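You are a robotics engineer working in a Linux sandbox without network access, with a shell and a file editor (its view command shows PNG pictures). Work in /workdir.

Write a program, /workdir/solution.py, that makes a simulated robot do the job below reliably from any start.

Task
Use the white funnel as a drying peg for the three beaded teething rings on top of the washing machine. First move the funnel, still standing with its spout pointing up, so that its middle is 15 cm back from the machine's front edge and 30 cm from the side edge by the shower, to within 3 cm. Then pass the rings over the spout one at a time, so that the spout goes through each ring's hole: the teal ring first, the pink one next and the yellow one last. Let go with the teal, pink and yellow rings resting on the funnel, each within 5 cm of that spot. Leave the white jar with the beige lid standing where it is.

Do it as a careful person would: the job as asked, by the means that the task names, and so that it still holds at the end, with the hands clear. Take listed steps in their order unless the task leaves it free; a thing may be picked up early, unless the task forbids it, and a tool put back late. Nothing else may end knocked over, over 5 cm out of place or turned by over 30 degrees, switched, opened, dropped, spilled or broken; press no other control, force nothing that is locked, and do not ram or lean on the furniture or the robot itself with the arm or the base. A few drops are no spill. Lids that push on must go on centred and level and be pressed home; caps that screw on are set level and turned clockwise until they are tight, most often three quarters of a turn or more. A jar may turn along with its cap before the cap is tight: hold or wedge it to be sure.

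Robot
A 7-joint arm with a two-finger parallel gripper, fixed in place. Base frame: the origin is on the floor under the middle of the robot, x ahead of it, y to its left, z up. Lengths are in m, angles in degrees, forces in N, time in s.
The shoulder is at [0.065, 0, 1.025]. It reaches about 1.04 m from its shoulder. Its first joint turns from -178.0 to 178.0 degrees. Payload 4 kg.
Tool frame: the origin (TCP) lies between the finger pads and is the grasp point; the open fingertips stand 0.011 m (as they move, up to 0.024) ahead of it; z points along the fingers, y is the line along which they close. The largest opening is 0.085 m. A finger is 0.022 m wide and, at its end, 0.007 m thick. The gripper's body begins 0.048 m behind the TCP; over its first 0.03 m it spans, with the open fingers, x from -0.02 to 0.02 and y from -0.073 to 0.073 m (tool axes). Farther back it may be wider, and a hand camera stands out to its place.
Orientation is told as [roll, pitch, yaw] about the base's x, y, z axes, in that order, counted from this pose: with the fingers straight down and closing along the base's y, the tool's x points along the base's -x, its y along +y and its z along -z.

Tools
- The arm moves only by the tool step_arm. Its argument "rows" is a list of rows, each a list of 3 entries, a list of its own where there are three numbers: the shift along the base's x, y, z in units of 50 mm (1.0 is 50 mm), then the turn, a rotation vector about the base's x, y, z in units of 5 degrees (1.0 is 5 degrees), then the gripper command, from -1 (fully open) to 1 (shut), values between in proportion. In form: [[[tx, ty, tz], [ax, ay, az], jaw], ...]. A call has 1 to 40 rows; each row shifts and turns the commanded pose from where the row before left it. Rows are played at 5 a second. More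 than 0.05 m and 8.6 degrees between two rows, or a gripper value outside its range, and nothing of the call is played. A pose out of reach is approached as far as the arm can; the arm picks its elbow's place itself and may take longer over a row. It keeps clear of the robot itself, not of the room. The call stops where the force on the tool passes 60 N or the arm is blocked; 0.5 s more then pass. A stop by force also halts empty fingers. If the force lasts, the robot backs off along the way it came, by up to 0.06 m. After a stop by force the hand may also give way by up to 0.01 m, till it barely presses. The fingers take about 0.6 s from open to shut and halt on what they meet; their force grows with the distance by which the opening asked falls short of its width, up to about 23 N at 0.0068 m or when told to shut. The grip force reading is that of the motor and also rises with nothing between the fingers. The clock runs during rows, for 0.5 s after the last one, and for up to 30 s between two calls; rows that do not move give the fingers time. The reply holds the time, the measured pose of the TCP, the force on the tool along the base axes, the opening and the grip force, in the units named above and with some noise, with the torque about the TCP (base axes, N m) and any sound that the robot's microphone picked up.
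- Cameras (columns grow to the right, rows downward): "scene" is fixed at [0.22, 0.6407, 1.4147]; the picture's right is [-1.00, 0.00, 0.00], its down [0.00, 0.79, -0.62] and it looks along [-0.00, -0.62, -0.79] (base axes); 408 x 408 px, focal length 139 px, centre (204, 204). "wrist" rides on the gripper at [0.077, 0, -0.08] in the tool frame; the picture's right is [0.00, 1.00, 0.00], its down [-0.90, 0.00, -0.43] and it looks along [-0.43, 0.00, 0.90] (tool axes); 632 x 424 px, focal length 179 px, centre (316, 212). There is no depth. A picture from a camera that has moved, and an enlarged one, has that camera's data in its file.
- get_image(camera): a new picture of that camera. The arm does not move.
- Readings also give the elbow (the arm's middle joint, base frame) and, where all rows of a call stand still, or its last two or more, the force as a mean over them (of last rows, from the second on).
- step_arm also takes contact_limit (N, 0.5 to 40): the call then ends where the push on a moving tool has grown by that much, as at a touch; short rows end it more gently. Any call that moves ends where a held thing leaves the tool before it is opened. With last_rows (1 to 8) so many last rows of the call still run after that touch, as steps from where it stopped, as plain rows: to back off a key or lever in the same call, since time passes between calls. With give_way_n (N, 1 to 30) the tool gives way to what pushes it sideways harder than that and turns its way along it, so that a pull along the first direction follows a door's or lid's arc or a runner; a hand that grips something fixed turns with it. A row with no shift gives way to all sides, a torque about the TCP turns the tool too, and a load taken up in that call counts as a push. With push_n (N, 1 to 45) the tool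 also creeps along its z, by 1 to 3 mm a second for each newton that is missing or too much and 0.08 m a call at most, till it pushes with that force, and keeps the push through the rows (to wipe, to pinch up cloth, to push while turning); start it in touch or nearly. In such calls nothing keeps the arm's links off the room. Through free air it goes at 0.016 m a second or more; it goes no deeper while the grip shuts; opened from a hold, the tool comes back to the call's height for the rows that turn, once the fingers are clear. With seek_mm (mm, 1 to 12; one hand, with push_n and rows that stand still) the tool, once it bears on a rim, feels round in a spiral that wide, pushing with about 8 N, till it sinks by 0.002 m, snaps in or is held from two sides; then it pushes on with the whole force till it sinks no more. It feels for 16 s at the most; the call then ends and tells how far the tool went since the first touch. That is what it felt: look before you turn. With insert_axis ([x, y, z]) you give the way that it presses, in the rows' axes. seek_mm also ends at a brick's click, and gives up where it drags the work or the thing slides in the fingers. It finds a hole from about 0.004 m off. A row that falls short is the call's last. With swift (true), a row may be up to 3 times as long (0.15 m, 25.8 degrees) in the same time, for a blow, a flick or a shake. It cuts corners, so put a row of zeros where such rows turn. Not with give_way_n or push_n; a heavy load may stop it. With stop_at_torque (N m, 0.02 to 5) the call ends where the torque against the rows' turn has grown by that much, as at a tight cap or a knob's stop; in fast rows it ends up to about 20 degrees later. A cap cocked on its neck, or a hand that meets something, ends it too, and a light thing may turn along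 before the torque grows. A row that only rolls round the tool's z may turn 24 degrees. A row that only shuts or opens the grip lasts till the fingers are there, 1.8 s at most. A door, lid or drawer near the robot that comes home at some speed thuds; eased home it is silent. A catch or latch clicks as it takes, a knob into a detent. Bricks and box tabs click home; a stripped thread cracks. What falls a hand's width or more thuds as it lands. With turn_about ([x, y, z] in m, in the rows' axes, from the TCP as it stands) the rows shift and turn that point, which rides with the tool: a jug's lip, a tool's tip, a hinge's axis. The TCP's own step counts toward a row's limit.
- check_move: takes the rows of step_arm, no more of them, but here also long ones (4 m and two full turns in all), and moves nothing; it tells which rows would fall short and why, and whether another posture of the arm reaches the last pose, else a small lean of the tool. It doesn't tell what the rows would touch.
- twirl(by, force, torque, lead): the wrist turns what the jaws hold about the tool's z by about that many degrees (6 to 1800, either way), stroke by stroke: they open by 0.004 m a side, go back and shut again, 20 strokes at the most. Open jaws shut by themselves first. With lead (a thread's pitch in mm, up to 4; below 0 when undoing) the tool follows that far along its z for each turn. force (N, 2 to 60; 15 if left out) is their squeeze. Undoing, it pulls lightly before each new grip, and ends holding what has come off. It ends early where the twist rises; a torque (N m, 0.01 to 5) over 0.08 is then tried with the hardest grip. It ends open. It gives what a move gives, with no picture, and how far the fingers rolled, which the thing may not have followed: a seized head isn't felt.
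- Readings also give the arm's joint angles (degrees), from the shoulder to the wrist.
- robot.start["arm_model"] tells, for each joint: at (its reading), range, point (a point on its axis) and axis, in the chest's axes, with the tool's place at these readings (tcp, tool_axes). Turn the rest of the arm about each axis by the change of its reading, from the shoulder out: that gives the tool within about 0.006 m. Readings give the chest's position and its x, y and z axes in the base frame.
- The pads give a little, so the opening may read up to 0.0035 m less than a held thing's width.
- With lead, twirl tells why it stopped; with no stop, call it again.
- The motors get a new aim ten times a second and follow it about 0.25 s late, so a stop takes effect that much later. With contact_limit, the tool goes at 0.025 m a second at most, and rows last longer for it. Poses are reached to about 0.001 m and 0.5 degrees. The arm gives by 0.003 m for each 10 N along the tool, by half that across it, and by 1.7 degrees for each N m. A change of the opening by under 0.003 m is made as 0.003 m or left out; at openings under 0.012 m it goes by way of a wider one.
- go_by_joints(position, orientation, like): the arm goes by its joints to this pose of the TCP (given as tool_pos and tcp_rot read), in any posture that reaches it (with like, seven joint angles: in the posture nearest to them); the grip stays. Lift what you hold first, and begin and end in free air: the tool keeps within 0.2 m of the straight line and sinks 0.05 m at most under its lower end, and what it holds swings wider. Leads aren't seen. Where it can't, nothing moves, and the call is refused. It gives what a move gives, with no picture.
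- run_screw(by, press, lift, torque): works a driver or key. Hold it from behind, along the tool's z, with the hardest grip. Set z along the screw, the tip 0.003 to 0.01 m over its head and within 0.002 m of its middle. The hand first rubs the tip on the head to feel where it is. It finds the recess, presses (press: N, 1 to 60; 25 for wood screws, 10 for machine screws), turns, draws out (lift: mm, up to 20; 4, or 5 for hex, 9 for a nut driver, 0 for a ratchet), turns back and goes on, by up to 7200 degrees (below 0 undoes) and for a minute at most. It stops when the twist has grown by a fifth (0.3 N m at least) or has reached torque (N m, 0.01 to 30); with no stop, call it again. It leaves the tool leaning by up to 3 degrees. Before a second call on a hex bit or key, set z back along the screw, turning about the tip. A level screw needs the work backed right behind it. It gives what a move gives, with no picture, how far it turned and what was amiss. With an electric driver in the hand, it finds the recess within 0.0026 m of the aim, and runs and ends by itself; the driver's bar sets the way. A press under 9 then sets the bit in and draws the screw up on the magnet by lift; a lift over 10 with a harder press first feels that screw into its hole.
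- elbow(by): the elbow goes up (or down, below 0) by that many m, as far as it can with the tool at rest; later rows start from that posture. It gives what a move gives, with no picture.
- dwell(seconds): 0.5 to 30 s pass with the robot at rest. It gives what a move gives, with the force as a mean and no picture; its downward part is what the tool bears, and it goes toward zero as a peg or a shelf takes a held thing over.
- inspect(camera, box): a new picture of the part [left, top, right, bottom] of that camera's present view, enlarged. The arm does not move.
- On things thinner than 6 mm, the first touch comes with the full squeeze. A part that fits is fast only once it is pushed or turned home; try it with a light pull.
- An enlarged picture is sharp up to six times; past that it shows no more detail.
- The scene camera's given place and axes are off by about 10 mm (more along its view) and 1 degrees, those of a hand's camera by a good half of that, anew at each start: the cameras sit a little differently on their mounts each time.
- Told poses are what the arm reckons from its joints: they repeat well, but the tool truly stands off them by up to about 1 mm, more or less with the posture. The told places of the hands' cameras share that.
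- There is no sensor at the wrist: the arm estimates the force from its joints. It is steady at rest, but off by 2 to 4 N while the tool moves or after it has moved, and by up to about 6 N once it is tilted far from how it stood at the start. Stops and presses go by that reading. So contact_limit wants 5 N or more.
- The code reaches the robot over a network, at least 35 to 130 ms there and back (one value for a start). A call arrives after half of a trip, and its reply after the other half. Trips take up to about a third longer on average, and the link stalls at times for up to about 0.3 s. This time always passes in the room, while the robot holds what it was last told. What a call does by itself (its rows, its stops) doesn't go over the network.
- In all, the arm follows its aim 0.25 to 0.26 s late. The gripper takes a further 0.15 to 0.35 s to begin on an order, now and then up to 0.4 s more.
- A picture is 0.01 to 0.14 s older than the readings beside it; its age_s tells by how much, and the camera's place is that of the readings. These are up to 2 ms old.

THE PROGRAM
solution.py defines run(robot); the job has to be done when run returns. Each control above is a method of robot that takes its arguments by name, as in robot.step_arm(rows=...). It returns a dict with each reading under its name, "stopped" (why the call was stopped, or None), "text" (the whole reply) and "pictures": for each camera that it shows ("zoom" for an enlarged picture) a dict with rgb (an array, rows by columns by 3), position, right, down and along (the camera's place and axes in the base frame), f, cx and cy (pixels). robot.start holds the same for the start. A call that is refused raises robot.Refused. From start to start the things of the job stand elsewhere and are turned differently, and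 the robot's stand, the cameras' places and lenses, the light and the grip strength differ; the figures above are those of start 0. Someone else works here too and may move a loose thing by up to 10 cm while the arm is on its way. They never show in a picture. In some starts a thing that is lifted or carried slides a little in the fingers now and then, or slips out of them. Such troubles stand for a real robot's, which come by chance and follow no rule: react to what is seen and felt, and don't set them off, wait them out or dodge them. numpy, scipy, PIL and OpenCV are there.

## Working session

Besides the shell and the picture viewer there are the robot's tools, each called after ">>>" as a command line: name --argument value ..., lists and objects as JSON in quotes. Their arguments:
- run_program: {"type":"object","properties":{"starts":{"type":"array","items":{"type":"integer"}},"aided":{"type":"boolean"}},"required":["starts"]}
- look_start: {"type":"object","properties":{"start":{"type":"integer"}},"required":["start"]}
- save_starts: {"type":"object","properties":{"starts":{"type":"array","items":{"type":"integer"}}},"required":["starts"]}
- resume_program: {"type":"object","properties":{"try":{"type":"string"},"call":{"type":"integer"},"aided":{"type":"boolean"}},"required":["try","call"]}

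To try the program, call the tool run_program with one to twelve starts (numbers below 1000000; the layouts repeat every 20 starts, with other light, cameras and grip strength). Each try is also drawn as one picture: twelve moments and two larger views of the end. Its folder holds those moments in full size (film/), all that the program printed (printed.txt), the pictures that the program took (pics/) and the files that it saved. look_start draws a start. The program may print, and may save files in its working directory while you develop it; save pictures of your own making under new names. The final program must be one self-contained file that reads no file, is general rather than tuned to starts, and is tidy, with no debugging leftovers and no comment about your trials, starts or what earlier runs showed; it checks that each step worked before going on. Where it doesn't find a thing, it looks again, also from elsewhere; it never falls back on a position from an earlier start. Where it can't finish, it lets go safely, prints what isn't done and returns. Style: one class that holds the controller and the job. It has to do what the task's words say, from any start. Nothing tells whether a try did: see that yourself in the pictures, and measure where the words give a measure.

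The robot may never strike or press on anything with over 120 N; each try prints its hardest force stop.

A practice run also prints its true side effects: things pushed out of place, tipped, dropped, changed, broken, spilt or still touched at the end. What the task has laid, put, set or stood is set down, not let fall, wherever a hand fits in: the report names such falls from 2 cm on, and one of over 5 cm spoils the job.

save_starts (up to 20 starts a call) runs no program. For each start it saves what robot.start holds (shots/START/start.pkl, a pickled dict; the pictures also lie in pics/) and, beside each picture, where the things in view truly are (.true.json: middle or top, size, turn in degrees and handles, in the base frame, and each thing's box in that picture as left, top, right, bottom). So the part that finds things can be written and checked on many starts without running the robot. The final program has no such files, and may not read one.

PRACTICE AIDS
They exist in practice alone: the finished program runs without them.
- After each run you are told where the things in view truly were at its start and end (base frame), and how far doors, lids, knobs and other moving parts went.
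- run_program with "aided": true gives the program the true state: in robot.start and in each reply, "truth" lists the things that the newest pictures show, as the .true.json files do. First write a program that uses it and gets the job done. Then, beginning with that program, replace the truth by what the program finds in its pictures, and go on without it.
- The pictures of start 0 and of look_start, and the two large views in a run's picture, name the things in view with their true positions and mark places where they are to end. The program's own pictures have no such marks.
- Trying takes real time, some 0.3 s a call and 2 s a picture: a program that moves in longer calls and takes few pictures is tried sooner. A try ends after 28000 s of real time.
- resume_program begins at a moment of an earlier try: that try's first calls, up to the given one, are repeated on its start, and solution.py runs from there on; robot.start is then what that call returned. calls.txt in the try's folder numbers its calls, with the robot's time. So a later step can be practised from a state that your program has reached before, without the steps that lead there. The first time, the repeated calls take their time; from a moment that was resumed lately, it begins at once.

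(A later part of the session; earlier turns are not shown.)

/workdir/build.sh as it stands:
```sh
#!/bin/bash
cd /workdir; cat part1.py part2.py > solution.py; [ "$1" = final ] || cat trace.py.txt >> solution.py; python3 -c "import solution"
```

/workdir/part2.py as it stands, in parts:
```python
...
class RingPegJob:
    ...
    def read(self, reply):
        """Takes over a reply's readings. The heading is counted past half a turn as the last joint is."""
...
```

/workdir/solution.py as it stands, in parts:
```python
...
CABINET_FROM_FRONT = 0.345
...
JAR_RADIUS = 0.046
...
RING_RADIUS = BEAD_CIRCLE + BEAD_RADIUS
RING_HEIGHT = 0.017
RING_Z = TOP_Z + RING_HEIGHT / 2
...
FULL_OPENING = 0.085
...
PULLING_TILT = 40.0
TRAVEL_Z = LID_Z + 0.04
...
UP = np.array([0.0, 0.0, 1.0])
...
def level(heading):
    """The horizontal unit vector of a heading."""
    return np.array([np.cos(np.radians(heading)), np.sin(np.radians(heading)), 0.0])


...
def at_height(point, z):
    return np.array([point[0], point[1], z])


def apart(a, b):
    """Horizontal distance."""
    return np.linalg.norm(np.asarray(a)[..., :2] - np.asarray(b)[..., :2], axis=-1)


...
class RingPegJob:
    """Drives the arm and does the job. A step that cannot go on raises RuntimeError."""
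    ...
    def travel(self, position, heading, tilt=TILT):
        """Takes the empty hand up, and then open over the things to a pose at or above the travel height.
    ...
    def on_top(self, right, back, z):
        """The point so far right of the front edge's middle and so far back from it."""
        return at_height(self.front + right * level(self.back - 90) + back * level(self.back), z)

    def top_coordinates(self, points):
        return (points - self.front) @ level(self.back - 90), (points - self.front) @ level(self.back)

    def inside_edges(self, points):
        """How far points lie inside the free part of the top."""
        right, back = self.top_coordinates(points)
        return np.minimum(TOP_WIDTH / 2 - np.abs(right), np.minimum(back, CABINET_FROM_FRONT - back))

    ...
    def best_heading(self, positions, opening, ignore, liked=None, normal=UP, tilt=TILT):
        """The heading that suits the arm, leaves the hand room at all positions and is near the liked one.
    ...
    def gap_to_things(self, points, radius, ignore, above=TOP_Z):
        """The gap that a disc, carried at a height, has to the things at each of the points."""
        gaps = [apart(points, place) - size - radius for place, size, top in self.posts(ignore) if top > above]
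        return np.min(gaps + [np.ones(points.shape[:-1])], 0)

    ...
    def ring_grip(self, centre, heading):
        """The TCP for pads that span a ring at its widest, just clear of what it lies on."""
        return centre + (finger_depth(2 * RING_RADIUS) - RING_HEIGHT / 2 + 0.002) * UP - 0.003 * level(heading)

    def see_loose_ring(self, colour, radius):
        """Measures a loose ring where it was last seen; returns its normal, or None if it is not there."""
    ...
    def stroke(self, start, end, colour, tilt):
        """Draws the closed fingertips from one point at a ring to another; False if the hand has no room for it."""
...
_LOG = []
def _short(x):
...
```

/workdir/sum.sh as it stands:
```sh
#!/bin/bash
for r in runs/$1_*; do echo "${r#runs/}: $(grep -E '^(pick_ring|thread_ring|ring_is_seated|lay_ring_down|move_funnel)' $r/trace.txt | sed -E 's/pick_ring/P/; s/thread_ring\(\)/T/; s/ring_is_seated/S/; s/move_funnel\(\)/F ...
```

```bash
cd /workdir; ./sum.sh 054; n=$(grep -n 'pull_clear' runs/054_start523/trace.txt | head -1 | cut -d: -f1); sed -n "$((n-26)),$((n+26))p" runs/054_start523/trace.txt | cut -c1-220
```

```text
054_start523: St Pp! Pp T! Sp! Pp T Sp Py T Sy  | #43 z0.9045 w0.0189 left;
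spot_spout([0.5018, 0.357, 0.975], 0.04) -> [0.5015, 0.3585, 0.975]
ring_is_seated(teal) -> True
#13 t=119.7 n=7 [0.3887, 0.2507, 1.1798] [0.1, 20.3, -136.0] F[-0.6, 1.9, -1.0] w=0.0848 g=0.0 j=[41, -1, 6, 87, -3, 74, 9]  
#14 inspect
spot_funnel() -> ([0.5018, 0.357, 0.975], 1.006)
note_things() -> {'pink', 'yellow', 'jar'}
survey({'pink', 'yellow', 'funnel'}) -> None
best_heading() -> 100.8
#15 t=123.4 n=0 [0.4647, 0.585, 1.0563] [-0.1, 20.1, -79.4] F[-0.5, 0.6, -1.2] w=0.0848 g=0.0 j=[51, 52, 12, 26, -26, 91, 53]  
#16 t=124.4 n=2 [0.4651, 0.5845, 1.0378] [0.1, 19.7, -78.9] F[0.4, 0.6, -1.0] w=0.0848 g=0.0 j=[52, 52, 12, 30, -26, 87, 55]  
#17 get_image
note_things() -> {'pink', 'yellow'}
tip_over({view}, pink) -> False
#18 inspect
fit_ring(pink, [0.466, 0.6065, 0.8585]) -> {centre=[0.4639, 0.6072, 0.8606] normal=[-0.0468, 0.0094, 0.9989]}
best_heading() -> 100.5
free_place(pink) -> [0.4291, 0.554, 0.8585]
best_heading() -> 56.69
#19 t=126.9 n=3 [0.4649, 0.5846, 1.0379] [0.2, 19.7, -78.9] F[-0.4, 0.8, -0.7] w=0.0 g=33.5 j=[52, 52, 12, 30, -26, 87, 55]  
#20 t=128.1 n=3 [0.4649, 0.5846, 1.0379] [0.2, 19.7, -78.9] F[-0.4, 0.8, -0.6] w=0.0 g=33.9 j=[52, 52, 12, 30, -26, 87, 55]  
#21 t=130.9 n=11 [0.4222, 0.5444, 1.0373] [0.2, 40.3, -123.1] F[-0.9, -1.4, -0.3] w=0.0 g=34.0 j=[74, 25, 26, 93, -28, 26, 24]  
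#22 t=132.5 n=5 [0.4586, 0.5977, 1.0367] [-0.1, 39.8, -123.2] F[-0.3, -0.8, -0.3] w=0.0 g=33.9 j=[71, 33, 25, 78, -28, 33, 22]  
#23 t=134.5 n=7 [0.4567, 0.5976, 0.9186] [-0.1, 39.8, -123.7] F[1.0, 0.1, 1.5] w=0.0 g=33.5 j=[65, 40, 14, 88, -35, 15, 30]  
#24 t=137.1 n=7c [0.4576, 0.5978, 0.8784] [0.2, 40.3, -123.0] F[1.0, 1.3, 0.9] w=0.0 g=33.7 j=[60, 43, 7, 90, -36, 8, 34]  
#25 t=140.7 n=11c [0.4228, 0.5444, 0.8798] [0.0, 40.0, -123.1] F[1.4, 0.4, 3.1] w=0.0 g=31.9 j=[55, 37, -2, 103, -35, -1, 36]  
stroke([0.4639, 0.6072, 0.852], [0.4291, 0.554, 0.852], pink, 40) -> True
pull_clear(pink) -> None
pick_ring(pink) -> False
#26 t=142.7 n=7 [0.423, 0.544, 1.0363] [-0.2, 40.1, -123.7] F[-0.5, -0.4, -0.3] w=0.0 g=33.6 j=[74, 25, 26, 92, -29, 27, 24]  
#27 t=145.7 n=12 [0.3888, 0.2503, 1.1794] [-0.2, 20.1, -135.7] F[0.1, 1.9, 0.8] w=0.0853 g=0.0 j=[73, -2, 38, 87, -2, 75, 9]  
#28 inspect
spot_funnel() -> ([0.5011, 0.3563, 0.975], 0.9671)
note_things() -> {'pink', 'yellow', 'jar'}
survey({'pink', 'yellow', 'funnel'}) -> None
best_heading() -> 56.38
#29 t=148.3 n=0 [0.4216, 0.5351, 1.0564] [0.1, 19.8, -123.5] F[-1.4, 1.0, -0.3] w=0.0853 g=0.2 j=[66, 33, 20, 63, -14, 66, 9]  
#30 t=149.3 n=2 [0.4216, 0.535, 1.0373] [0.1, 19.9, -123.5] F[1.1, 0.4, 0.8] w=0.0853 g=0.1 j=[66, 34, 19, 66, -14, 62, 9]  
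#31 get_image
note_things() -> {'pink', 'yellow'}
tip_over({view}, pink) -> False
#32 inspect
fit_ring(pink, [0.4341, 0.5561, 0.8585]) -> {centre=[0.4328, 0.5554, 0.8608] normal=[-0.0284, -0.0187, 0.9994]}
best_heading() -> 56.49
#33 t=150.8 n=2 [0.4313, 0.5523, 1.0367] [-0.3, 20.5, -123.6] F[-1.2, 1.1, -1.0] w=0.0853 g=0.1 j=[65, 36, 19, 62, -14, 63, 9]  
#34 t=152.9 n=8 [0.4309, 0.5533, 0.9019] [0.1, 19.8, -123.5] F[0.5, 0.5, -0.1] w=0.0853 g=0.1 j=[64, 42, 15, 76, -16, 44, 11]  
#35 inspect
fit_ring(pink, [0.4328, 0.5554, 0.8585]) -> {centre=[0.4328, 0.5566, 0.8603] normal=[-0.012, -0.0147, 0.9998]}
#36 t=154.3 n=3 [0.4314, 0.5543, 0.8888] [0.1, 19.7, -123.5] F[-0.6, -0.2, -0.7] w=0.0853 g=0.2 j=[64, 43, 15, 76, -16, 42, 12]  
#37 t=155.9 n=4c [0.4309, 0.5544, 0.8713] [-0.3, 20.3, -123.6] F[0.3, -0.5, -0.2] w=0.0853 g=0.1 j=[64, 44, 14, 78, -17, 39, 12]  
#38 t=157.5 n=3 [0.431, 0.5546, 0.8735] [-0.3, 20.5, -123.6] F[-0.2, -0.8, 2.1] w=0.0619 g=5.6 j=[64, 44, 14, 78, -17, 39, 12]  
#39 t=159.1 n=2 [0.4306, 0.5533, 0.8755] [0.2, 19.9, -123.5] F[-0.5, -0.3, 3.7] w=0.0496 g=35.9 j=[64, 44, 14, 78, -16, 40, 12]  
#40 t=160.3 n=3 [0.4307, 0.5532, 0.8754] [0.0, 20.0, -123.6] F[-0.3, -0.2, 3.9] w=0.0496 g=35.1 j=[64, 44, 14, 78, -16, 40, 12]  
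#41 t=161.9 n=5 [0.4312, 0.5545, 0.9036] [0.2, 19.9, -123.5] F[0.3, -1.4, -0.9] w=0.0496 g=35.4 j=[65, 42, 16, 76, -17, 44, 12]  
```

View /workdir/runs/054_start523/film.png

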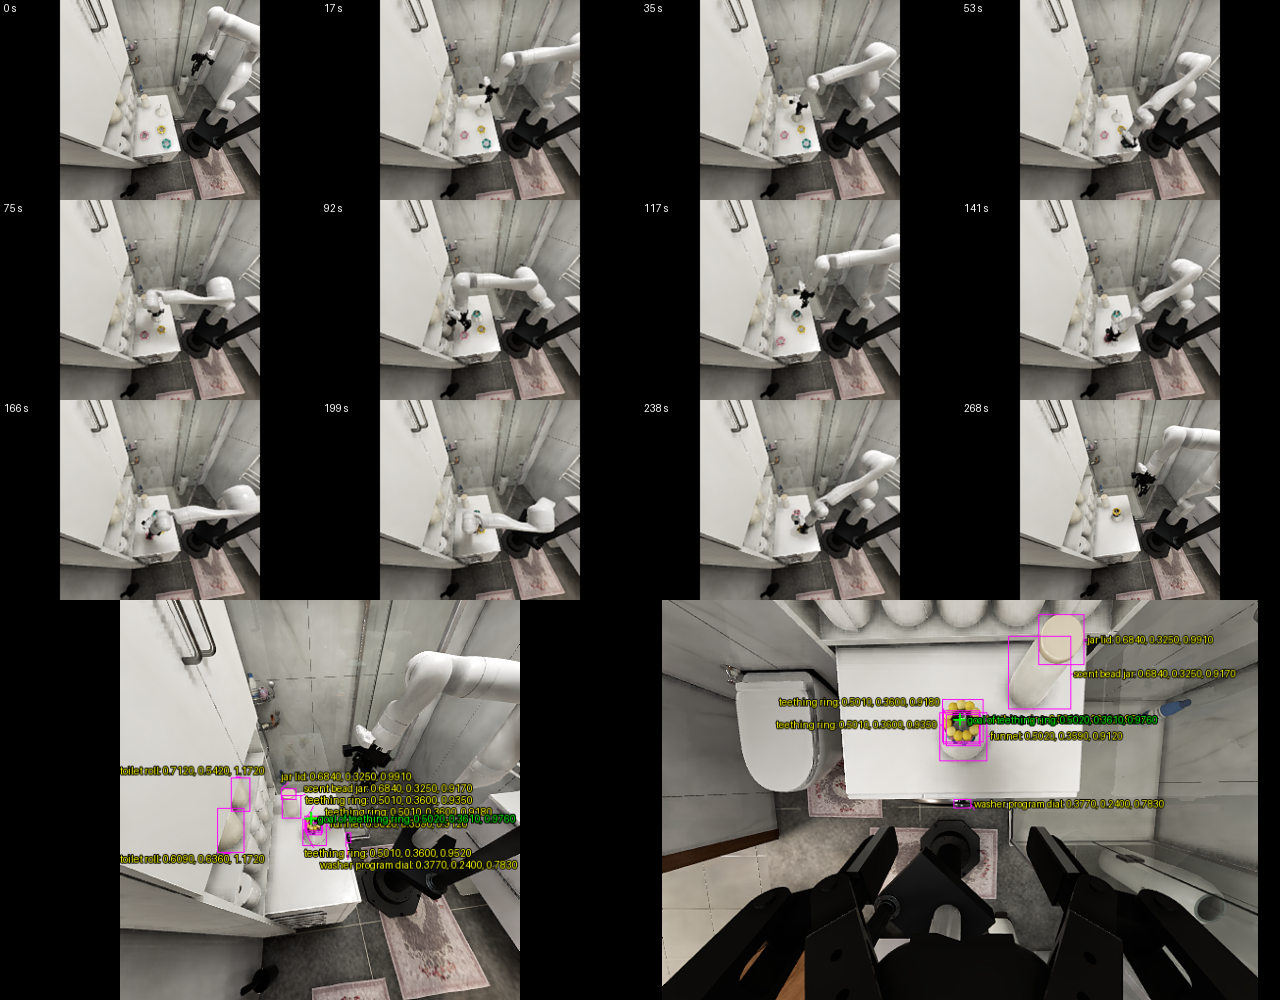

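```bash
cd /workdir; cat > hem.py.txt <<'E'


_done = set()
_place = RingPegJob.place_ring
def _hem(self, colour):
    if colour in _done or colour == 'teal':
        return _place(self, colour)
    _done.add(colour)
    rng = np.random.default_rng(int(self.lens['rgb'].sum()) + len(_done))
    if colour == 'yellow':
        places = self.jar + (JAR_RADIUS + RING_RADIUS + 0.008) * np.array([level(a) for a in range(0, 360, 10)])
        places[:, 2] = RING_Z
    else:
        places = np.zeros((0, 3))
    wall = np.array([self.on_top(r, CABINET_FROM_FRONT - RING_RADIUS - 0.001, RING_Z) for r in np.arange(-0.25, 0.26, 0.02)])
    for cands in (places, wall):
        if not len(cands): continue
        ok = (self.gap_to_things(np.linspace(self.loose[colour], cands, 50), RING_RADIUS, [colour]).min(0) > 0.006) & (self.inside_edges(cands) > RING_RADIUS)
        if ok.any():
            target = cands[rng.choice(np.flatnonzero(ok))]
            break
    else:
        return _place(self, colour)
    h = self.best_heading(self.ring_grip(self.loose[colour], self.back), FULL_OPENING, [colour])
    self.travel(at_height(self.loose[colour] - 0.02 * level(h), TRAVEL_Z), h)
    self.see_loose_ring(colour, 0.07)
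    under = (RING_HEIGHT / 2 - 0.002) * UP
    r = self.stroke(self.loose[colour] - under, target - under, colour, PULLING_TILT)
    _LOG.append(f'HEM {colour} to {_short(np.array(self.top_coordinates(target)))} jar gap {apart(target, self.jar) - JAR_RADIUS - RING_RADIUS:.3f} {r}')
RingPegJob.place_ring = _hem
E
./build.sh; cat hem.py.txt >> solution.py; python3 -c "import solution"
sed -i 's/\^(pick_ring|thread_ring/^(pull_clear|HEM|pick_ring|thread_ring/; s/s\/pick_ring\/P\/;/s\/pick_ring\/P\/; s\/pull_clear\/PULL\/;/' sum.sh; cat sum.sh
```

```text
#!/bin/bash
for r in runs/$1_*; do echo "${r#runs/}: $(grep -E '^(pull_clear|HEM|pick_ring|thread_ring|ring_is_seated|lay_ring_down|move_funnel)' $r/trace.txt | sed -E 's/pick_ring/P/; s/pull_clear/PULL/; s/thread_ring\(\)/T/; s/ring_is_seated/S/; s/move_funnel\(\)/F/; s/ -> True//; s/ -> None//; s/ -> False/!/; s/\((.)[a-z]*\)/\1/' | tr '\n' ' ') | $(grep -E 'stopped|out of reach' $r/trace.txt | sed -E 's/^(#[0-9]+) t=[0-9.]+ n=[0-9c]+ \[[^,]*,[^,]*, ([^]]*)\].* w=([0-9.]+).* j=\[[^]]*\] /\1 z\2 w\3 /; s/stopped in row [0-9]+: //; s/the held thing left the tool.*/left/' | cut -c1-70 | tr '\n' ';')"; done
```

>>> run_program --starts '[600,601,602,604,605,606,607,608,611,612,615,619]'

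```text
start 600: the program ran to its end; ended at 274 s after 180 calls; force stops 0; side effects: none; picture: runs/055_start600/film.png
truly, at the start (base frame, m): funnel middle [0.614, 0.384, 0.912], turned -44.0 degrees; washer top top [0.5, 0.363, 0.85], turned -45.0 degrees; teething ring middle [0.317, 0.477, 0.858], turned 135.0 degrees; teething ring middle [0.416, 0.607, 0.858], turned -176.0 degrees; teething ring middle [0.382, 0.327, 0.858], turned -45.0 degrees; scent bead jar middle [0.69, 0.246, 0.917], turned -112.0 degrees; jar lid middle [0.69, 0.246, 0.991], turned -112.0 degrees; washer program dial middle [0.377, 0.24, 0.783], turned to 0.0 degrees (shut 0.0, open 310.0)
truly, at the end (base frame, m): funnel middle [0.497, 0.36, 0.912], turned -44.0 degrees; teething ring middle [0.496, 0.361, 0.918], turned 2.0 degrees; teething ring middle [0.496, 0.36, 0.935], turned 170.0 degrees; teething ring middle [0.497, 0.359, 0.952], turned -136.0 degrees; scent bead jar middle [0.69, 0.246, 0.917], turned -112.0 degrees; jar lid middle [0.69, 0.246, 0.991], turned -112.0 degrees; washer program dial middle [0.377, 0.24, 0.783], turned to 0.0 degrees (shut 0.0, open 310.0); toilet roll middle [0.712, 0.542, 1.172], turned -25.0 degrees; toilet roll middle [0.609, 0.636, 1.172], turned -72.0 degrees
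truly, parts that move: washer program dial turns from 0 (shut) to 310 (open) degrees: 0 at the start, 0 to 0 on the way, 0 at the end; detergent drawer slides from 0 (shut) to 170 (open) mm: 0 at the start, 0 to 0 on the way, 0 at the end; washer door turns from 0 (shut) to 125 (open) degrees: 0 at the start, 0 to 0 on the way, 0 at the end
Done: the funnel is 1 mm from its spot and bears the rings in the order teal, pink, yellow.

start 601: the program ran to its end; ended at 278 s after 184 calls; force stops 0; side effects: none; picture: runs/055_start601/film.png
truly, at the start (base frame, m): funnel middle [0.559, 0.198, 0.912], turned 141.0 degrees; washer top top [0.535, 0.327, 0.85], turned -45.0 degrees; teething ring middle [0.309, 0.388, 0.858], turned -50.0 degrees; teething ring middle [0.406, 0.559, 0.858], turned -53.0 degrees; teething ring middle [0.434, 0.385, 0.858], turned 55.0 degrees; scent bead jar middle [0.669, 0.11, 0.917], turned -36.0 degrees; jar lid middle [0.669, 0.11, 0.991], turned -36.0 degrees; washer program dial middle [0.412, 0.205, 0.783], turned to 0.0 degrees (shut 0.0, open 310.0); washer temperature button middle [0.519, 0.12, 0.758], slid to -0.0 (shut 0.0, open 0.003); washer start button middle [0.599, 0.04, 0.758], slid to -0.0 (shut 0.0, open 0.003)
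truly, at the end (base frame, m): funnel middle [0.533, 0.324, 0.912], turned 141.0 degrees; washer top top [0.535, 0.327, 0.85], turned -45.0 degrees; teething ring middle [0.532, 0.325, 0.918], turned -173.0 degrees; teething ring middle [0.532, 0.325, 0.935], turned -173.0 degrees; teething ring middle [0.533, 0.324, 0.952], turned -52.0 degrees; scent bead jar middle [0.669, 0.11, 0.917], turned -36.0 degrees; jar lid middle [0.669, 0.11, 0.991], turned -36.0 degrees; washer program dial middle [0.412, 0.205, 0.783], turned to 0.0 degrees (shut 0.0, open 310.0); toilet roll middle [0.748, 0.506, 1.172], turned -25.0 degrees; toilet roll middle [0.644, 0.6, 1.172], turned -72.0 degrees
truly, parts that move: washer program dial turns from 0 (shut) to 310 (open) degrees: 0 at the start, 0 to 0 on the way, 0 at the end; washer temperature button slides from 0 (shut) to 3 (open) mm: -0 at the start, -0 to -0 on the way, -0 at the end; washer start button slides from 0 (shut) to 3 (open) mm: -0 at the start, -0 to -0 on the way, -0 at the end; washer door turns from 0 (shut) to 125 (open) degrees: 0 at the start, 0 to 0 on the way, 0 at the end; detergent drawer slides from 0 (shut) to 170 (open) mm: 0 at the start, 0 to 0 on the way, 0 at the end
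Done: the funnel is 1 mm from its spot and bears the rings in the order teal, pink, yellow.

start 602: the program ran to its end; ended at 270 s after 161 calls; force stops 0; side effects: none; picture: runs/055_start602/film.png
truly, at the start (base frame, m): funnel middle [0.621, 0.137, 0.912], turned -142.0 degrees; washer top top [0.465, 0.327, 0.85], turned -45.0 degrees; teething ring middle [0.242, 0.423, 0.858], turned 59.0 degrees; teething ring middle [0.332, 0.543, 0.858], turned -113.0 degrees; teething ring middle [0.334, 0.371, 0.858], turned 70.0 degrees; scent bead jar middle [0.709, 0.229, 0.917], turned -50.0 degrees; jar lid middle [0.709, 0.229, 0.991], turned -50.0 degrees; washer start button middle [0.528, 0.04, 0.758], slid to -0.0 (shut 0.0, open 0.003); washer temperature button middle [0.448, 0.12, 0.758], slid to -0.0 (shut 0.0, open 0.003)
truly, at the end (base frame, m): funnel middle [0.462, 0.324, 0.912], turned -141.0 degrees; teething ring middle [0.462, 0.326, 0.919], turned -115.0 degrees; teething ring middle [0.463, 0.325, 0.936], turned 125.0 degrees; teething ring middle [0.462, 0.325, 0.953], turned -60.0 degrees; scent bead jar middle [0.709, 0.229, 0.917], turned -50.0 degrees; washer program dial middle [0.342, 0.205, 0.783], turned to 0.0 degrees (shut 0.0, open 310.0); jar lid middle [0.709, 0.229, 0.991], turned -50.0 degrees; toilet roll middle [0.677, 0.506, 1.172], turned -25.0 degrees; toilet roll middle [0.573, 0.6, 1.172], turned -72.0 degrees
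truly, parts that move: washer start button slides from 0 (shut) to 3 (open) mm: -0 at the start, -0 to -0 on the way, -0 at the end; washer temperature button slides from 0 (shut) to 3 (open) mm: -0 at the start, -0 to -0 on the way, -0 at the end; washer program dial turns from 0 (shut) to 310 (open) degrees: 0 at the start, 0 to 0 on the way, 0 at the end; detergent drawer slides from 0 (shut) to 170 (open) mm: 0 at the start, 0 to 0 on the way, 0 at the end; washer door turns from 0 (shut) to 125 (open) degrees: 0 at the start, 0 to 0 on the way, 0 at the end
Done: the funnel is 1 mm from its spot and bears the rings in the order teal, pink, yellow.

start 604: the program ran to its end; ended at 260 s after 173 calls; force stops 0; side effects: none; picture: runs/055_start604/film.png
truly, at the start (base frame, m): funnel middle [0.424, 0.246, 0.912], turned 140.0 degrees; washer top top [0.429, 0.363, 0.85], turned -45.0 degrees; teething ring middle [0.236, 0.532, 0.858], turned 35.0 degrees; teething ring middle [0.426, 0.56, 0.858], turned -95.0 degrees; teething ring middle [0.304, 0.389, 0.858], turned -135.0 degrees; scent bead jar middle [0.616, 0.318, 0.917], turned -12.0 degrees; jar lid middle [0.616, 0.318, 0.991], turned -12.0 degrees; washer program dial middle [0.306, 0.24, 0.783], turned to 0.0 degrees (shut 0.0, open 310.0); toilet roll middle [0.642, 0.542, 1.172], turned -25.0 degrees; toilet roll middle [0.631, 0.552, 1.027], turned 53.0 degrees; toilet roll middle [0.709, 0.466, 1.027], turned 147.0 degrees; toilet roll middle [0.538, 0.636, 1.172], turned -72.0 degrees
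truly, at the end (base frame, m): funnel middle [0.426, 0.358, 0.912], turned 141.0 degrees; teething ring middle [0.426, 0.358, 0.918], turned -85.0 degrees; teething ring middle [0.426, 0.357, 0.935], turned 125.0 degrees; teething ring middle [0.425, 0.357, 0.952], turned 125.0 degrees; scent bead jar middle [0.616, 0.318, 0.917], turned -12.0 degrees; jar lid middle [0.616, 0.318, 0.991], turned -12.0 degrees; washer program dial middle [0.306, 0.24, 0.783], turned to 0.0 degrees (shut 0.0, open 310.0); toilet roll middle [0.642, 0.542, 1.172], turned -25.0 degrees; toilet roll middle [0.538, 0.636, 1.172], turned -72.0 degrees
truly, parts that move: washer program dial turns from 0 (shut) to 310 (open) degrees: 0 at the start, 0 to 0 on the way, 0 at the end; detergent drawer slides from 0 (shut) to 170 (open) mm: 0 at the start, 0 to 0 on the way, 0 at the end; washer door turns from 0 (shut) to 125 (open) degrees: 0 at the start, 0 to 0 on the way, 0 at the end
Done: the funnel is 0 mm from its spot and bears the rings in the order teal, pink, yellow.

start 605: the program ran to its end; ended at 262 s after 185 calls; force stops 0; side effects: none; picture: runs/055_start605/film.png
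truly, at the start (base frame, m): funnel middle [0.577, 0.129, 0.912], turned 139.0 degrees; washer top top [0.465, 0.327, 0.85], turned -45.0 degrees; teething ring middle [0.228, 0.459, 0.858], turned -63.0 degrees; teething ring middle [0.315, 0.528, 0.858], turned 29.0 degrees; teething ring middle [0.296, 0.356, 0.858], turned 177.0 degrees; scent bead jar middle [0.631, 0.289, 0.917], turned 37.0 degrees; washer program dial middle [0.342, 0.205, 0.783], turned to 0.0 degrees (shut 0.0, open 310.0); jar lid middle [0.631, 0.289, 0.991], turned 37.0 degrees; detergent drawer middle [0.267, 0.429, 0.764], slid to 0.0 (shut 0.0, open 0.17)
truly, at the end (base frame, m): funnel middle [0.463, 0.325, 0.912], turned 139.0 degrees; teething ring middle [0.462, 0.325, 0.918], turned -176.0 degrees; teething ring middle [0.464, 0.325, 0.935], turned -117.0 degrees; teething ring middle [0.463, 0.325, 0.952], turned 63.0 degrees; scent bead jar middle [0.631, 0.289, 0.917], turned 37.0 degrees; jar lid middle [0.631, 0.289, 0.991], turned 37.0 degrees; washer program dial middle [0.342, 0.205, 0.783], turned to 0.0 degrees (shut 0.0, open 310.0); toilet roll middle [0.677, 0.506, 1.172], turned -25.0 degrees; toilet roll middle [0.573, 0.6, 1.172], turned -72.0 degrees
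truly, parts that move: washer program dial turns from 0 (shut) to 310 (open) degrees: 0 at the start, 0 to 0 on the way, 0 at the end; detergent drawer slides from 0 (shut) to 170 (open) mm: 0 at the start, 0 to 0 on the way, 0 at the end; washer door turns from 0 (shut) to 125 (open) degrees: 0 at the start, 0 to 0 on the way, 0 at the end
Done: the funnel is 2 mm from its spot and bears the rings in the order teal, pink, yellow.

start 606: the program ran to its end; ended at 252 s after 169 calls; force stops 0; side effects: none; picture: runs/055_start606/film.png
truly, at the start (base frame, m): funnel middle [0.416, 0.179, 0.912], turned 141.0 degrees; washer top top [0.394, 0.327, 0.85], turned -45.0 degrees; teething ring middle [0.206, 0.467, 0.858], turned -47.0 degrees; teething ring middle [0.35, 0.559, 0.858], turned -2.0 degrees; teething ring middle [0.264, 0.372, 0.858], turned -93.0 degrees; scent bead jar middle [0.6, 0.264, 0.917], turned 102.0 degrees; jar lid middle [0.6, 0.264, 0.991], turned 102.0 degrees; washer program dial middle [0.271, 0.205, 0.783], turned to 0.0 degrees (shut 0.0, open 310.0); toilet roll middle [0.758, 0.348, 1.027], turned -119.0 degrees; toilet roll middle [0.674, 0.431, 1.027], turned 147.0 degrees; toilet roll middle [0.606, 0.506, 1.172], turned -25.0 degrees; toilet roll middle [0.672, 0.432, 0.929], turned 100.0 degrees; toilet roll middle [0.76, 0.353, 0.929], turned -166.0 degrees; toilet roll middle [0.596, 0.517, 1.027], turned 53.0 degrees
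truly, at the end (base frame, m): funnel middle [0.392, 0.326, 0.912], turned 141.0 degrees; teething ring middle [0.391, 0.327, 0.918], turned -174.0 degrees; teething ring middle [0.391, 0.327, 0.935], turned -115.0 degrees; teething ring middle [0.391, 0.327, 0.952], turned 146.0 degrees; scent bead jar middle [0.6, 0.264, 0.917], turned 102.0 degrees; jar lid middle [0.6, 0.264, 0.991], turned 102.0 degrees; washer program dial middle [0.271, 0.205, 0.783], turned to 0.0 degrees (shut 0.0, open 310.0); toilet roll middle [0.606, 0.506, 1.172], turned -25.0 degrees; toilet roll middle [0.503, 0.6, 1.172], turned -72.0 degrees
truly, parts that move: washer program dial turns from 0 (shut) to 310 (open) degrees: 0 at the start, 0 to 0 on the way, 0 at the end; detergent drawer slides from 0 (shut) to 170 (open) mm: 0 at the start, 0 to 0 on the way, 0 at the end; washer door turns from 0 (shut) to 125 (open) degrees: 0 at the start, 0 to 0 on the way, 0 at the end
Done: the funnel is 1 mm from its spot and bears the rings in the order teal, pink, yellow.

start 607: the program ran to its end; ended at 302 s after 188 calls; force stops 0; side effects: none; picture: runs/055_start607/film.png
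truly, at the start (base frame, m): funnel middle [0.651, 0.183, 0.912], turned -141.0 degrees; washer top top [0.5, 0.363, 0.85], turned -45.0 degrees; teething ring middle [0.271, 0.493, 0.858], turned 129.0 degrees; teething ring middle [0.406, 0.498, 0.858], turned -78.0 degrees; teething ring middle [0.338, 0.373, 0.858], turned 157.0 degrees; scent bead jar middle [0.714, 0.324, 0.917], turned -38.0 degrees
truly, at the end (base frame, m): funnel middle [0.499, 0.36, 0.912], turned -140.0 degrees; washer top top [0.5, 0.363, 0.85], turned -45.0 degrees; teething ring middle [0.498, 0.361, 0.918], turned 1.0 degrees; teething ring middle [0.498, 0.36, 0.936], turned -178.0 degrees; teething ring middle [0.498, 0.361, 0.953], turned 26.0 degrees; scent bead jar middle [0.714, 0.324, 0.917], turned -38.0 degrees; jar lid middle [0.714, 0.324, 0.991], turned -38.0 degrees; washer program dial middle [0.377, 0.24, 0.783], turned to 0.0 degrees (shut 0.0, open 310.0); toilet roll middle [0.712, 0.542, 1.172], turned -25.0 degrees; toilet roll middle [0.609, 0.636, 1.172], turned -72.0 degrees
truly, parts that move: washer program dial turns from 0 (shut) to 310 (open) degrees: 0 at the start, 0 to 0 on the way, 0 at the end; detergent drawer slides from 0 (shut) to 170 (open) mm: 0 at the start, 0 to 0 on the way, 0 at the end; washer door turns from 0 (shut) to 125 (open) degrees: 0 at the start, 0 to 0 on the way, 0 at the end
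Done: the funnel is 1 mm from its spot and bears the rings in the order teal, pink, yellow.

start 608: the program ran to its end; ended at 280 s after 194 calls; force stops 0; side effects: none; picture: runs/055_start608/film.png
truly, at the start (base frame, m): funnel middle [0.571, 0.143, 0.912], turned -132.0 degrees; washer top top [0.465, 0.327, 0.85], turned -45.0 degrees; teething ring middle [0.279, 0.422, 0.858], turned -40.0 degrees; teething ring middle [0.331, 0.556, 0.858], turned 9.0 degrees; teething ring middle [0.339, 0.354, 0.858], turned -135.0 degrees; scent bead jar middle [0.641, 0.301, 0.917], turned 175.0 degrees; jar lid middle [0.641, 0.301, 0.991], turned 175.0 degrees; washer program dial middle [0.342, 0.205, 0.783], turned to 0.0 degrees (shut 0.0, open 310.0)
truly, at the end (base frame, m): funnel middle [0.461, 0.323, 0.912], turned -136.0 degrees; teething ring middle [0.46, 0.325, 0.919], turned 170.0 degrees; teething ring middle [0.461, 0.323, 0.936], turned -116.0 degrees; teething ring middle [0.461, 0.323, 0.953], turned 123.0 degrees; scent bead jar middle [0.641, 0.301, 0.917], turned 175.0 degrees; jar lid middle [0.641, 0.301, 0.991], turned 175.0 degrees; washer program dial middle [0.342, 0.205, 0.783], turned to 0.0 degrees (shut 0.0, open 310.0); toilet roll middle [0.677, 0.506, 1.172], turned -25.0 degrees; toilet roll middle [0.573, 0.6, 1.172], turned -72.0 degrees
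truly, parts that move: washer program dial turns from 0 (shut) to 310 (open) degrees: 0 at the start, 0 to 0 on the way, 0 at the end; detergent drawer slides from 0 (shut) to 170 (open) mm: 0 at the start, 0 to 0 on the way, 0 at the end; washer door turns from 0 (shut) to 125 (open) degrees: 0 at the start, 0 to 0 on the way, 0 at the end
Done: the funnel is 1 mm from its spot and bears the rings in the order teal, pink, yellow.

start 611: the program ran to its end; ended at 255 s after 170 calls; force stops 0; side effects: none; picture: runs/055_start611/film.png
truly, at the start (base frame, m): funnel middle [0.438, 0.262, 0.912], turned -42.0 degrees; washer top top [0.465, 0.327, 0.85], turned -45.0 degrees; teething ring middle [0.266, 0.484, 0.858], turned 89.0 degrees; teething ring middle [0.363, 0.562, 0.858], turned 31.0 degrees; teething ring middle [0.345, 0.39, 0.858], turned 29.0 degrees; scent bead jar middle [0.56, 0.134, 0.917], turned -63.0 degrees
truly, at the end (base frame, m): funnel middle [0.463, 0.325, 0.912], turned -41.0 degrees; teething ring middle [0.462, 0.327, 0.919], turned -40.0 degrees; teething ring middle [0.463, 0.326, 0.936], turned -116.0 degrees; teething ring middle [0.462, 0.326, 0.953], turned -95.0 degrees; scent bead jar middle [0.56, 0.134, 0.917], turned -63.0 degrees; jar lid middle [0.56, 0.134, 0.991], turned -63.0 degrees; washer program dial middle [0.342, 0.205, 0.783], turned to 0.0 degrees (shut 0.0, open 310.0); toilet roll middle [0.677, 0.506, 1.172], turned -25.0 degrees; toilet roll middle [0.573, 0.6, 1.172], turned -72.0 degrees
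truly, parts that move: washer program dial turns from 0 (shut) to 310 (open) degrees: 0 at the start, 0 to 0 on the way, 0 at the end; washer door turns from 0 (shut) to 125 (open) degrees: 0 at the start, 0 to 0 on the way, 0 at the end
Done: the funnel is 1 mm from its spot and bears the rings in the order teal, pink, yellow.

start 612: the program ran to its end; ended at 236 s after 154 calls; force stops 0; side effects: none; picture: runs/055_start612/film.png
truly, at the start (base frame, m): funnel middle [0.646, 0.122, 0.912], turned 134.0 degrees; washer top top [0.5, 0.292, 0.85], turned -45.0 degrees; teething ring middle [0.274, 0.423, 0.858], turned 165.0 degrees; teething ring middle [0.441, 0.396, 0.858], turned 124.0 degrees; teething ring middle [0.361, 0.279, 0.858], turned 141.0 degrees; scent bead jar middle [0.606, 0.352, 0.917], turned 48.0 degrees; jar lid middle [0.606, 0.352, 0.991], turned 48.0 degrees; washer program dial middle [0.377, 0.169, 0.783], turned to 0.0 degrees (shut 0.0, open 310.0); detergent drawer middle [0.302, 0.393, 0.764], slid to 0.0 (shut 0.0, open 0.17)
truly, at the end (base frame, m): funnel middle [0.497, 0.288, 0.912], turned 134.0 degrees; washer top top [0.5, 0.292, 0.85], turned -45.0 degrees; teething ring middle [0.497, 0.288, 0.918], turned 89.0 degrees; teething ring middle [0.496, 0.288, 0.935], turned 34.0 degrees; teething ring middle [0.496, 0.289, 0.952], turned 64.0 degrees; scent bead jar middle [0.606, 0.352, 0.917], turned 48.0 degrees; jar lid middle [0.606, 0.352, 0.991], turned 48.0 degrees; washer program dial middle [0.377, 0.169, 0.783], turned to 0.0 degrees (shut 0.0, open 310.0); toilet roll middle [0.712, 0.471, 1.172], turned -25.0 degrees; toilet roll middle [0.609, 0.565, 1.172], turned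 -72.0 degrees
truly, parts that move: washer program dial turns from 0 (shut) to 310 (open) degrees: 0 at the start, 0 to 0 on the way, 0 at the end; detergent drawer slides from 0 (shut) to 170 (open) mm: 0 at the start, 0 to 0 on the way, 0 at the end; washer door turns from 0 (shut) to 125 (open) degrees: 0 at the start, 0 to 0 on the way, 0 at the end
Done: the funnel is 1 mm from its spot and bears the rings in the order teal, pink, yellow.

start 615: the program ran to its end; ended at 204 s after 144 calls; force stops 0; side effects: none; picture: runs/055_start615/film.png
truly, at the start (base frame, m): funnel middle [0.505, 0.204, 0.912], turned 44.0 degrees; washer top top [0.394, 0.327, 0.85], turned -45.0 degrees; teething ring middle [0.181, 0.433, 0.858], turned -106.0 degrees; teething ring middle [0.254, 0.545, 0.858], turned -175.0 degrees; teething ring middle [0.297, 0.269, 0.858], turned 147.0 degrees; scent bead jar middle [0.508, 0.382, 0.917], turned 41.0 degrees; jar lid middle [0.508, 0.382, 0.991], turned 41.0 degrees
truly, at the end (base frame, m): funnel middle [0.391, 0.325, 0.912], turned 40.0 degrees; washer top top [0.394, 0.327, 0.85], turned -45.0 degrees; teething ring middle [0.39, 0.326, 0.918], turned 142.0 degrees; teething ring middle [0.391, 0.326, 0.935], turned 81.0 degrees; teething ring middle [0.39, 0.326, 0.952], turned 57.0 degrees; scent bead jar middle [0.508, 0.382, 0.917], turned 41.0 degrees; jar lid middle [0.508, 0.382, 0.991], turned 41.0 degrees; washer program dial middle [0.271, 0.205, 0.783], turned to 0.0 degrees (shut 0.0, open 310.0); toilet roll middle [0.606, 0.506, 1.172], turned -25.0 degrees; toilet roll middle [0.503, 0.6, 1.172], turned -72.0 degrees
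truly, parts that move: washer program dial turns from 0 (shut) to 310 (open) degrees: 0 at the start, 0 to 0 on the way, 0 at the end; detergent drawer slides from 0 (shut) to 170 (open) mm: 0 at the start, 0 to 0 on the way, 0 at the end; washer door turns from 0 (shut) to 125 (open) degrees: 0 at the start, 0 to 0 on the way, 0 at the end
Done: the funnel is 1 mm from its spot and bears the rings in the order teal, pink, yellow.

start 619: the program ran to its end; ended at 327 s after 213 calls; force stops 0; side effects: none; picture: runs/055_start619/film.png
truly, at the start (base frame, m): funnel middle [0.626, 0.289, 0.912], turned -49.0 degrees; washer top top [0.535, 0.327, 0.85], turned -45.0 degrees; teething ring middle [0.311, 0.414, 0.858], turned 86.0 degrees; teething ring middle [0.423, 0.593, 0.858], turned 22.0 degrees; teething ring middle [0.405, 0.465, 0.858], turned 119.0 degrees; scent bead jar middle [0.748, 0.235, 0.917], turned 53.0 degrees
truly, at the end (base frame, m): funnel middle [0.531, 0.328, 0.912], turned -47.0 degrees; teething ring middle [0.531, 0.328, 0.918], turned -31.0 degrees; teething ring middle [0.531, 0.329, 0.935], turned -53.0 degrees; teething ring middle [0.53, 0.328, 0.952], turned -53.0 degrees; scent bead jar middle [0.748, 0.235, 0.917], turned 53.0 degrees; jar lid middle [0.748, 0.235, 0.991], turned 53.0 degrees; washer program dial middle [0.412, 0.205, 0.783], turned to 0.0 degrees (shut 0.0, open 310.0); toilet roll middle [0.748, 0.506, 1.172], turned -25.0 degrees; toilet roll middle [0.644, 0.6, 1.172], turned -72.0 degrees
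truly, parts that move: washer program dial turns from 0 (shut) to 310 (open) degrees: 0 at the start, 0 to 0 on the way, 0 at the end; detergent drawer slides from 0 (shut) to 170 (open) mm: 0 at the start, 0 to 0 on the way, 0 at the end
Done: the funnel is 3 mm from its spot and bears the rings in the order teal, pink, yellow.
```

```bash
cd /workdir; ./sum.sh 055; python3 - <<'E'
import glob,re
for f in sorted(glob.glob('/workdir/runs/055_*/trace.txt')):
    F=[max(abs(float(x)) for x in m.split(',')) for m in re.findall(r' F\[([^]]*)\]',open(f).read())]
    print(f.split('/')[3],'max force',max(F),end='; ')
E
```

```text
055_start600: F F Pt T St HEM pink to [0.15, 0.307] jar gap 0.037 True PULLp Pp! Pp T Sp HEM yellow to [-0.21, 0.307] jar gap 0.355 True Py T Sy  | #82 z0.8805 w0.0 the force on the tool changed by as much as was asked;#96 z0.8795 w0.0 the force on the tool changed by as much as was asked;#143 z0.8794 w0.0 the force on the tool changed by as much as was aske;
055_start601: F F Pt T St HEM pink to [-0.21, 0.307] jar gap 0.418 True Pp T Sp HEM yellow to [-0.21, 0.307] jar gap 0.420 True PULLy Py! Py T Sy  | #85 z0.879 w0.0 the force on the tool changed by as much as was asked;;
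055_start602: F Pt T St HEM pink to [-0.19, 0.307] jar gap 0.352 True Pp T Sp HEM yellow to [-0.11, 0.307] jar gap 0.273 True Py T Sy  | #23 z0.9672 w0.0168 the force on the tool changed by as much as was as;#24 z0.9671 w0.0168 the force on the tool changed by as much as was as;#40 z0.8721 w0.0605 left;#73 z0.8796 w0.0 the force on the tool changed by as much as was asked;#87 z0.8714 w0.0619 left;#121 z0.8781 w0.0 the force on the tool changed by as much as was aske;#135 z0.8733 w0.0576 left;
055_start604: F Pt! Pt T St HEM pink to [0.03, 0.307] jar gap 0.057 False PULLp Pp! Pp T Sp HEM yellow to [-0.21, 0.307] jar gap 0.291 True Py T Sy  | #87 z0.8782 w0.0 the force on the tool changed by as much as was asked;#134 z0.8789 w0.0 the force on the tool changed by as much as was aske;
055_start605: F Pt T St HEM pink to [-0.09, 0.307] jar gap 0.158 True Pp T! Sp! Pp T Sp HEM yellow to [-0.21, 0.307] jar gap 0.275 True Py T Sy  | #72 z0.8782 w0.0 the force on the tool changed by as much as was asked;#93 z0.9048 w0.0428 left;#147 z0.8786 w0.0 the force on the tool changed by as much as was aske;
055_start606: F Pt T St HEM pink to [-0.07, 0.307] jar gap 0.183 True PULLp Pp! Pp T Sp HEM yellow to [-0.15, 0.307] jar gap 0.262 True Py T Sy  | #71 z0.8793 w0.0 the force on the tool changed by as much as was asked;#85 z0.8809 w0.0 the force on the tool changed by as much as was asked;#99 z0.8717 w0.0616 left;#133 z0.8784 w0.0 the force on the tool changed by as much as was aske;
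055_start607: F Pt T St HEM pink to [-0.13, 0.307] jar gap 0.226 True PULLp Pp! Pp T Sp HEM yellow to [-0.19, 0.307] jar gap 0.286 True PULLy Py! Py T Sy  | #43 z0.8713 w0.0612 left;#76 z0.8791 w0.0 the force on the tool changed by as much as was asked;#90 z0.8819 w0.0 the force on the tool changed by as much as was asked;
055_start608: F F Pt T St HEM pink to [-0.19, 0.307] jar gap 0.251 True Pp T Sp HEM yellow to [-0.11, 0.307] jar gap 0.172 True Py T! Sy! Py T Sy  | #36 z0.9676 w0.0168 the force on the tool changed by as much as was as;#37 z0.9676 w0.0168 the force on the tool changed by as much as was as;#86 z0.8793 w0.0 the force on the tool changed by as much as was asked;#132 z0.8786 w0.0 the force on the tool changed by as much as was aske;#145 z0.8715 w0.0616 left;#151 z0.9066 w0.0064 left;#171 z0.8715 w0.0604 left;
055_start611: F Pt T St HEM pink to [0.05, 0.307] jar gap 0.187 True Pp T Sp HEM yellow to [-0.17, 0.307] jar gap 0.352 True PULLy Py! Py T Sy  | #71 z0.8796 w0.0 the force on the tool changed by as much as was asked;
055_start612: F Pt T St HEM pink to [-0.23, 0.307] jar gap 0.185 True Pp T Sp HEM yellow to [-0.17, 0.307] jar gap 0.122 True Py T Sy  | #72 z0.8786 w0.0 the force on the tool changed by as much as was asked;#118 z0.879 w0.0 the force on the tool changed by as much as was asked;
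055_start615: F F Pt T St HEM pink to [-0.15, 0.307] jar gap 0.114 True Pp T Sp Py T Sy  | #43 z0.8716 w0.0614 left;#75 z0.8795 w0.0 the force on the tool changed by as much as was asked;
055_start619: F Pt T St HEM pink to [-0.25, 0.307] jar gap 0.386 True PULLp Pp! PULLp Pp! PULLp Pp! Pp T Sp HEM yellow to [-0.15, 0.307] jar gap 0.288 True PULLy Py! Py T Sy  | #23 z0.9681 w0.0167 the force on the tool changed by as much as was as;#24 z0.9681 w0.0167 the force on the tool changed by as much as was as;#86 z0.8797 w0.0 the force on the tool changed by as much as was asked;#100 z0.879 w0.0 the force on the tool changed by as much as was asked;#127 z0.8712 w0.0615 left;#175 z0.8795 w0.0 the force on the tool changed by as much as was aske;#189 z0.8711 w0.0636 left;
055_start600 max force 5.0; 055_start601 max force 5.8; 055_start602 max force 3.2; 055_start604 max force 4.2; 055_start605 max force 4.4; 055_start606 max force 6.7; 055_start607 max force 3.5; 055_start608 max force 3.0; 055_start611 max force 4.9; 055_start612 max force 5.2; 055_start615 max force 4.3; 055_start619 max force 6.6; 
```

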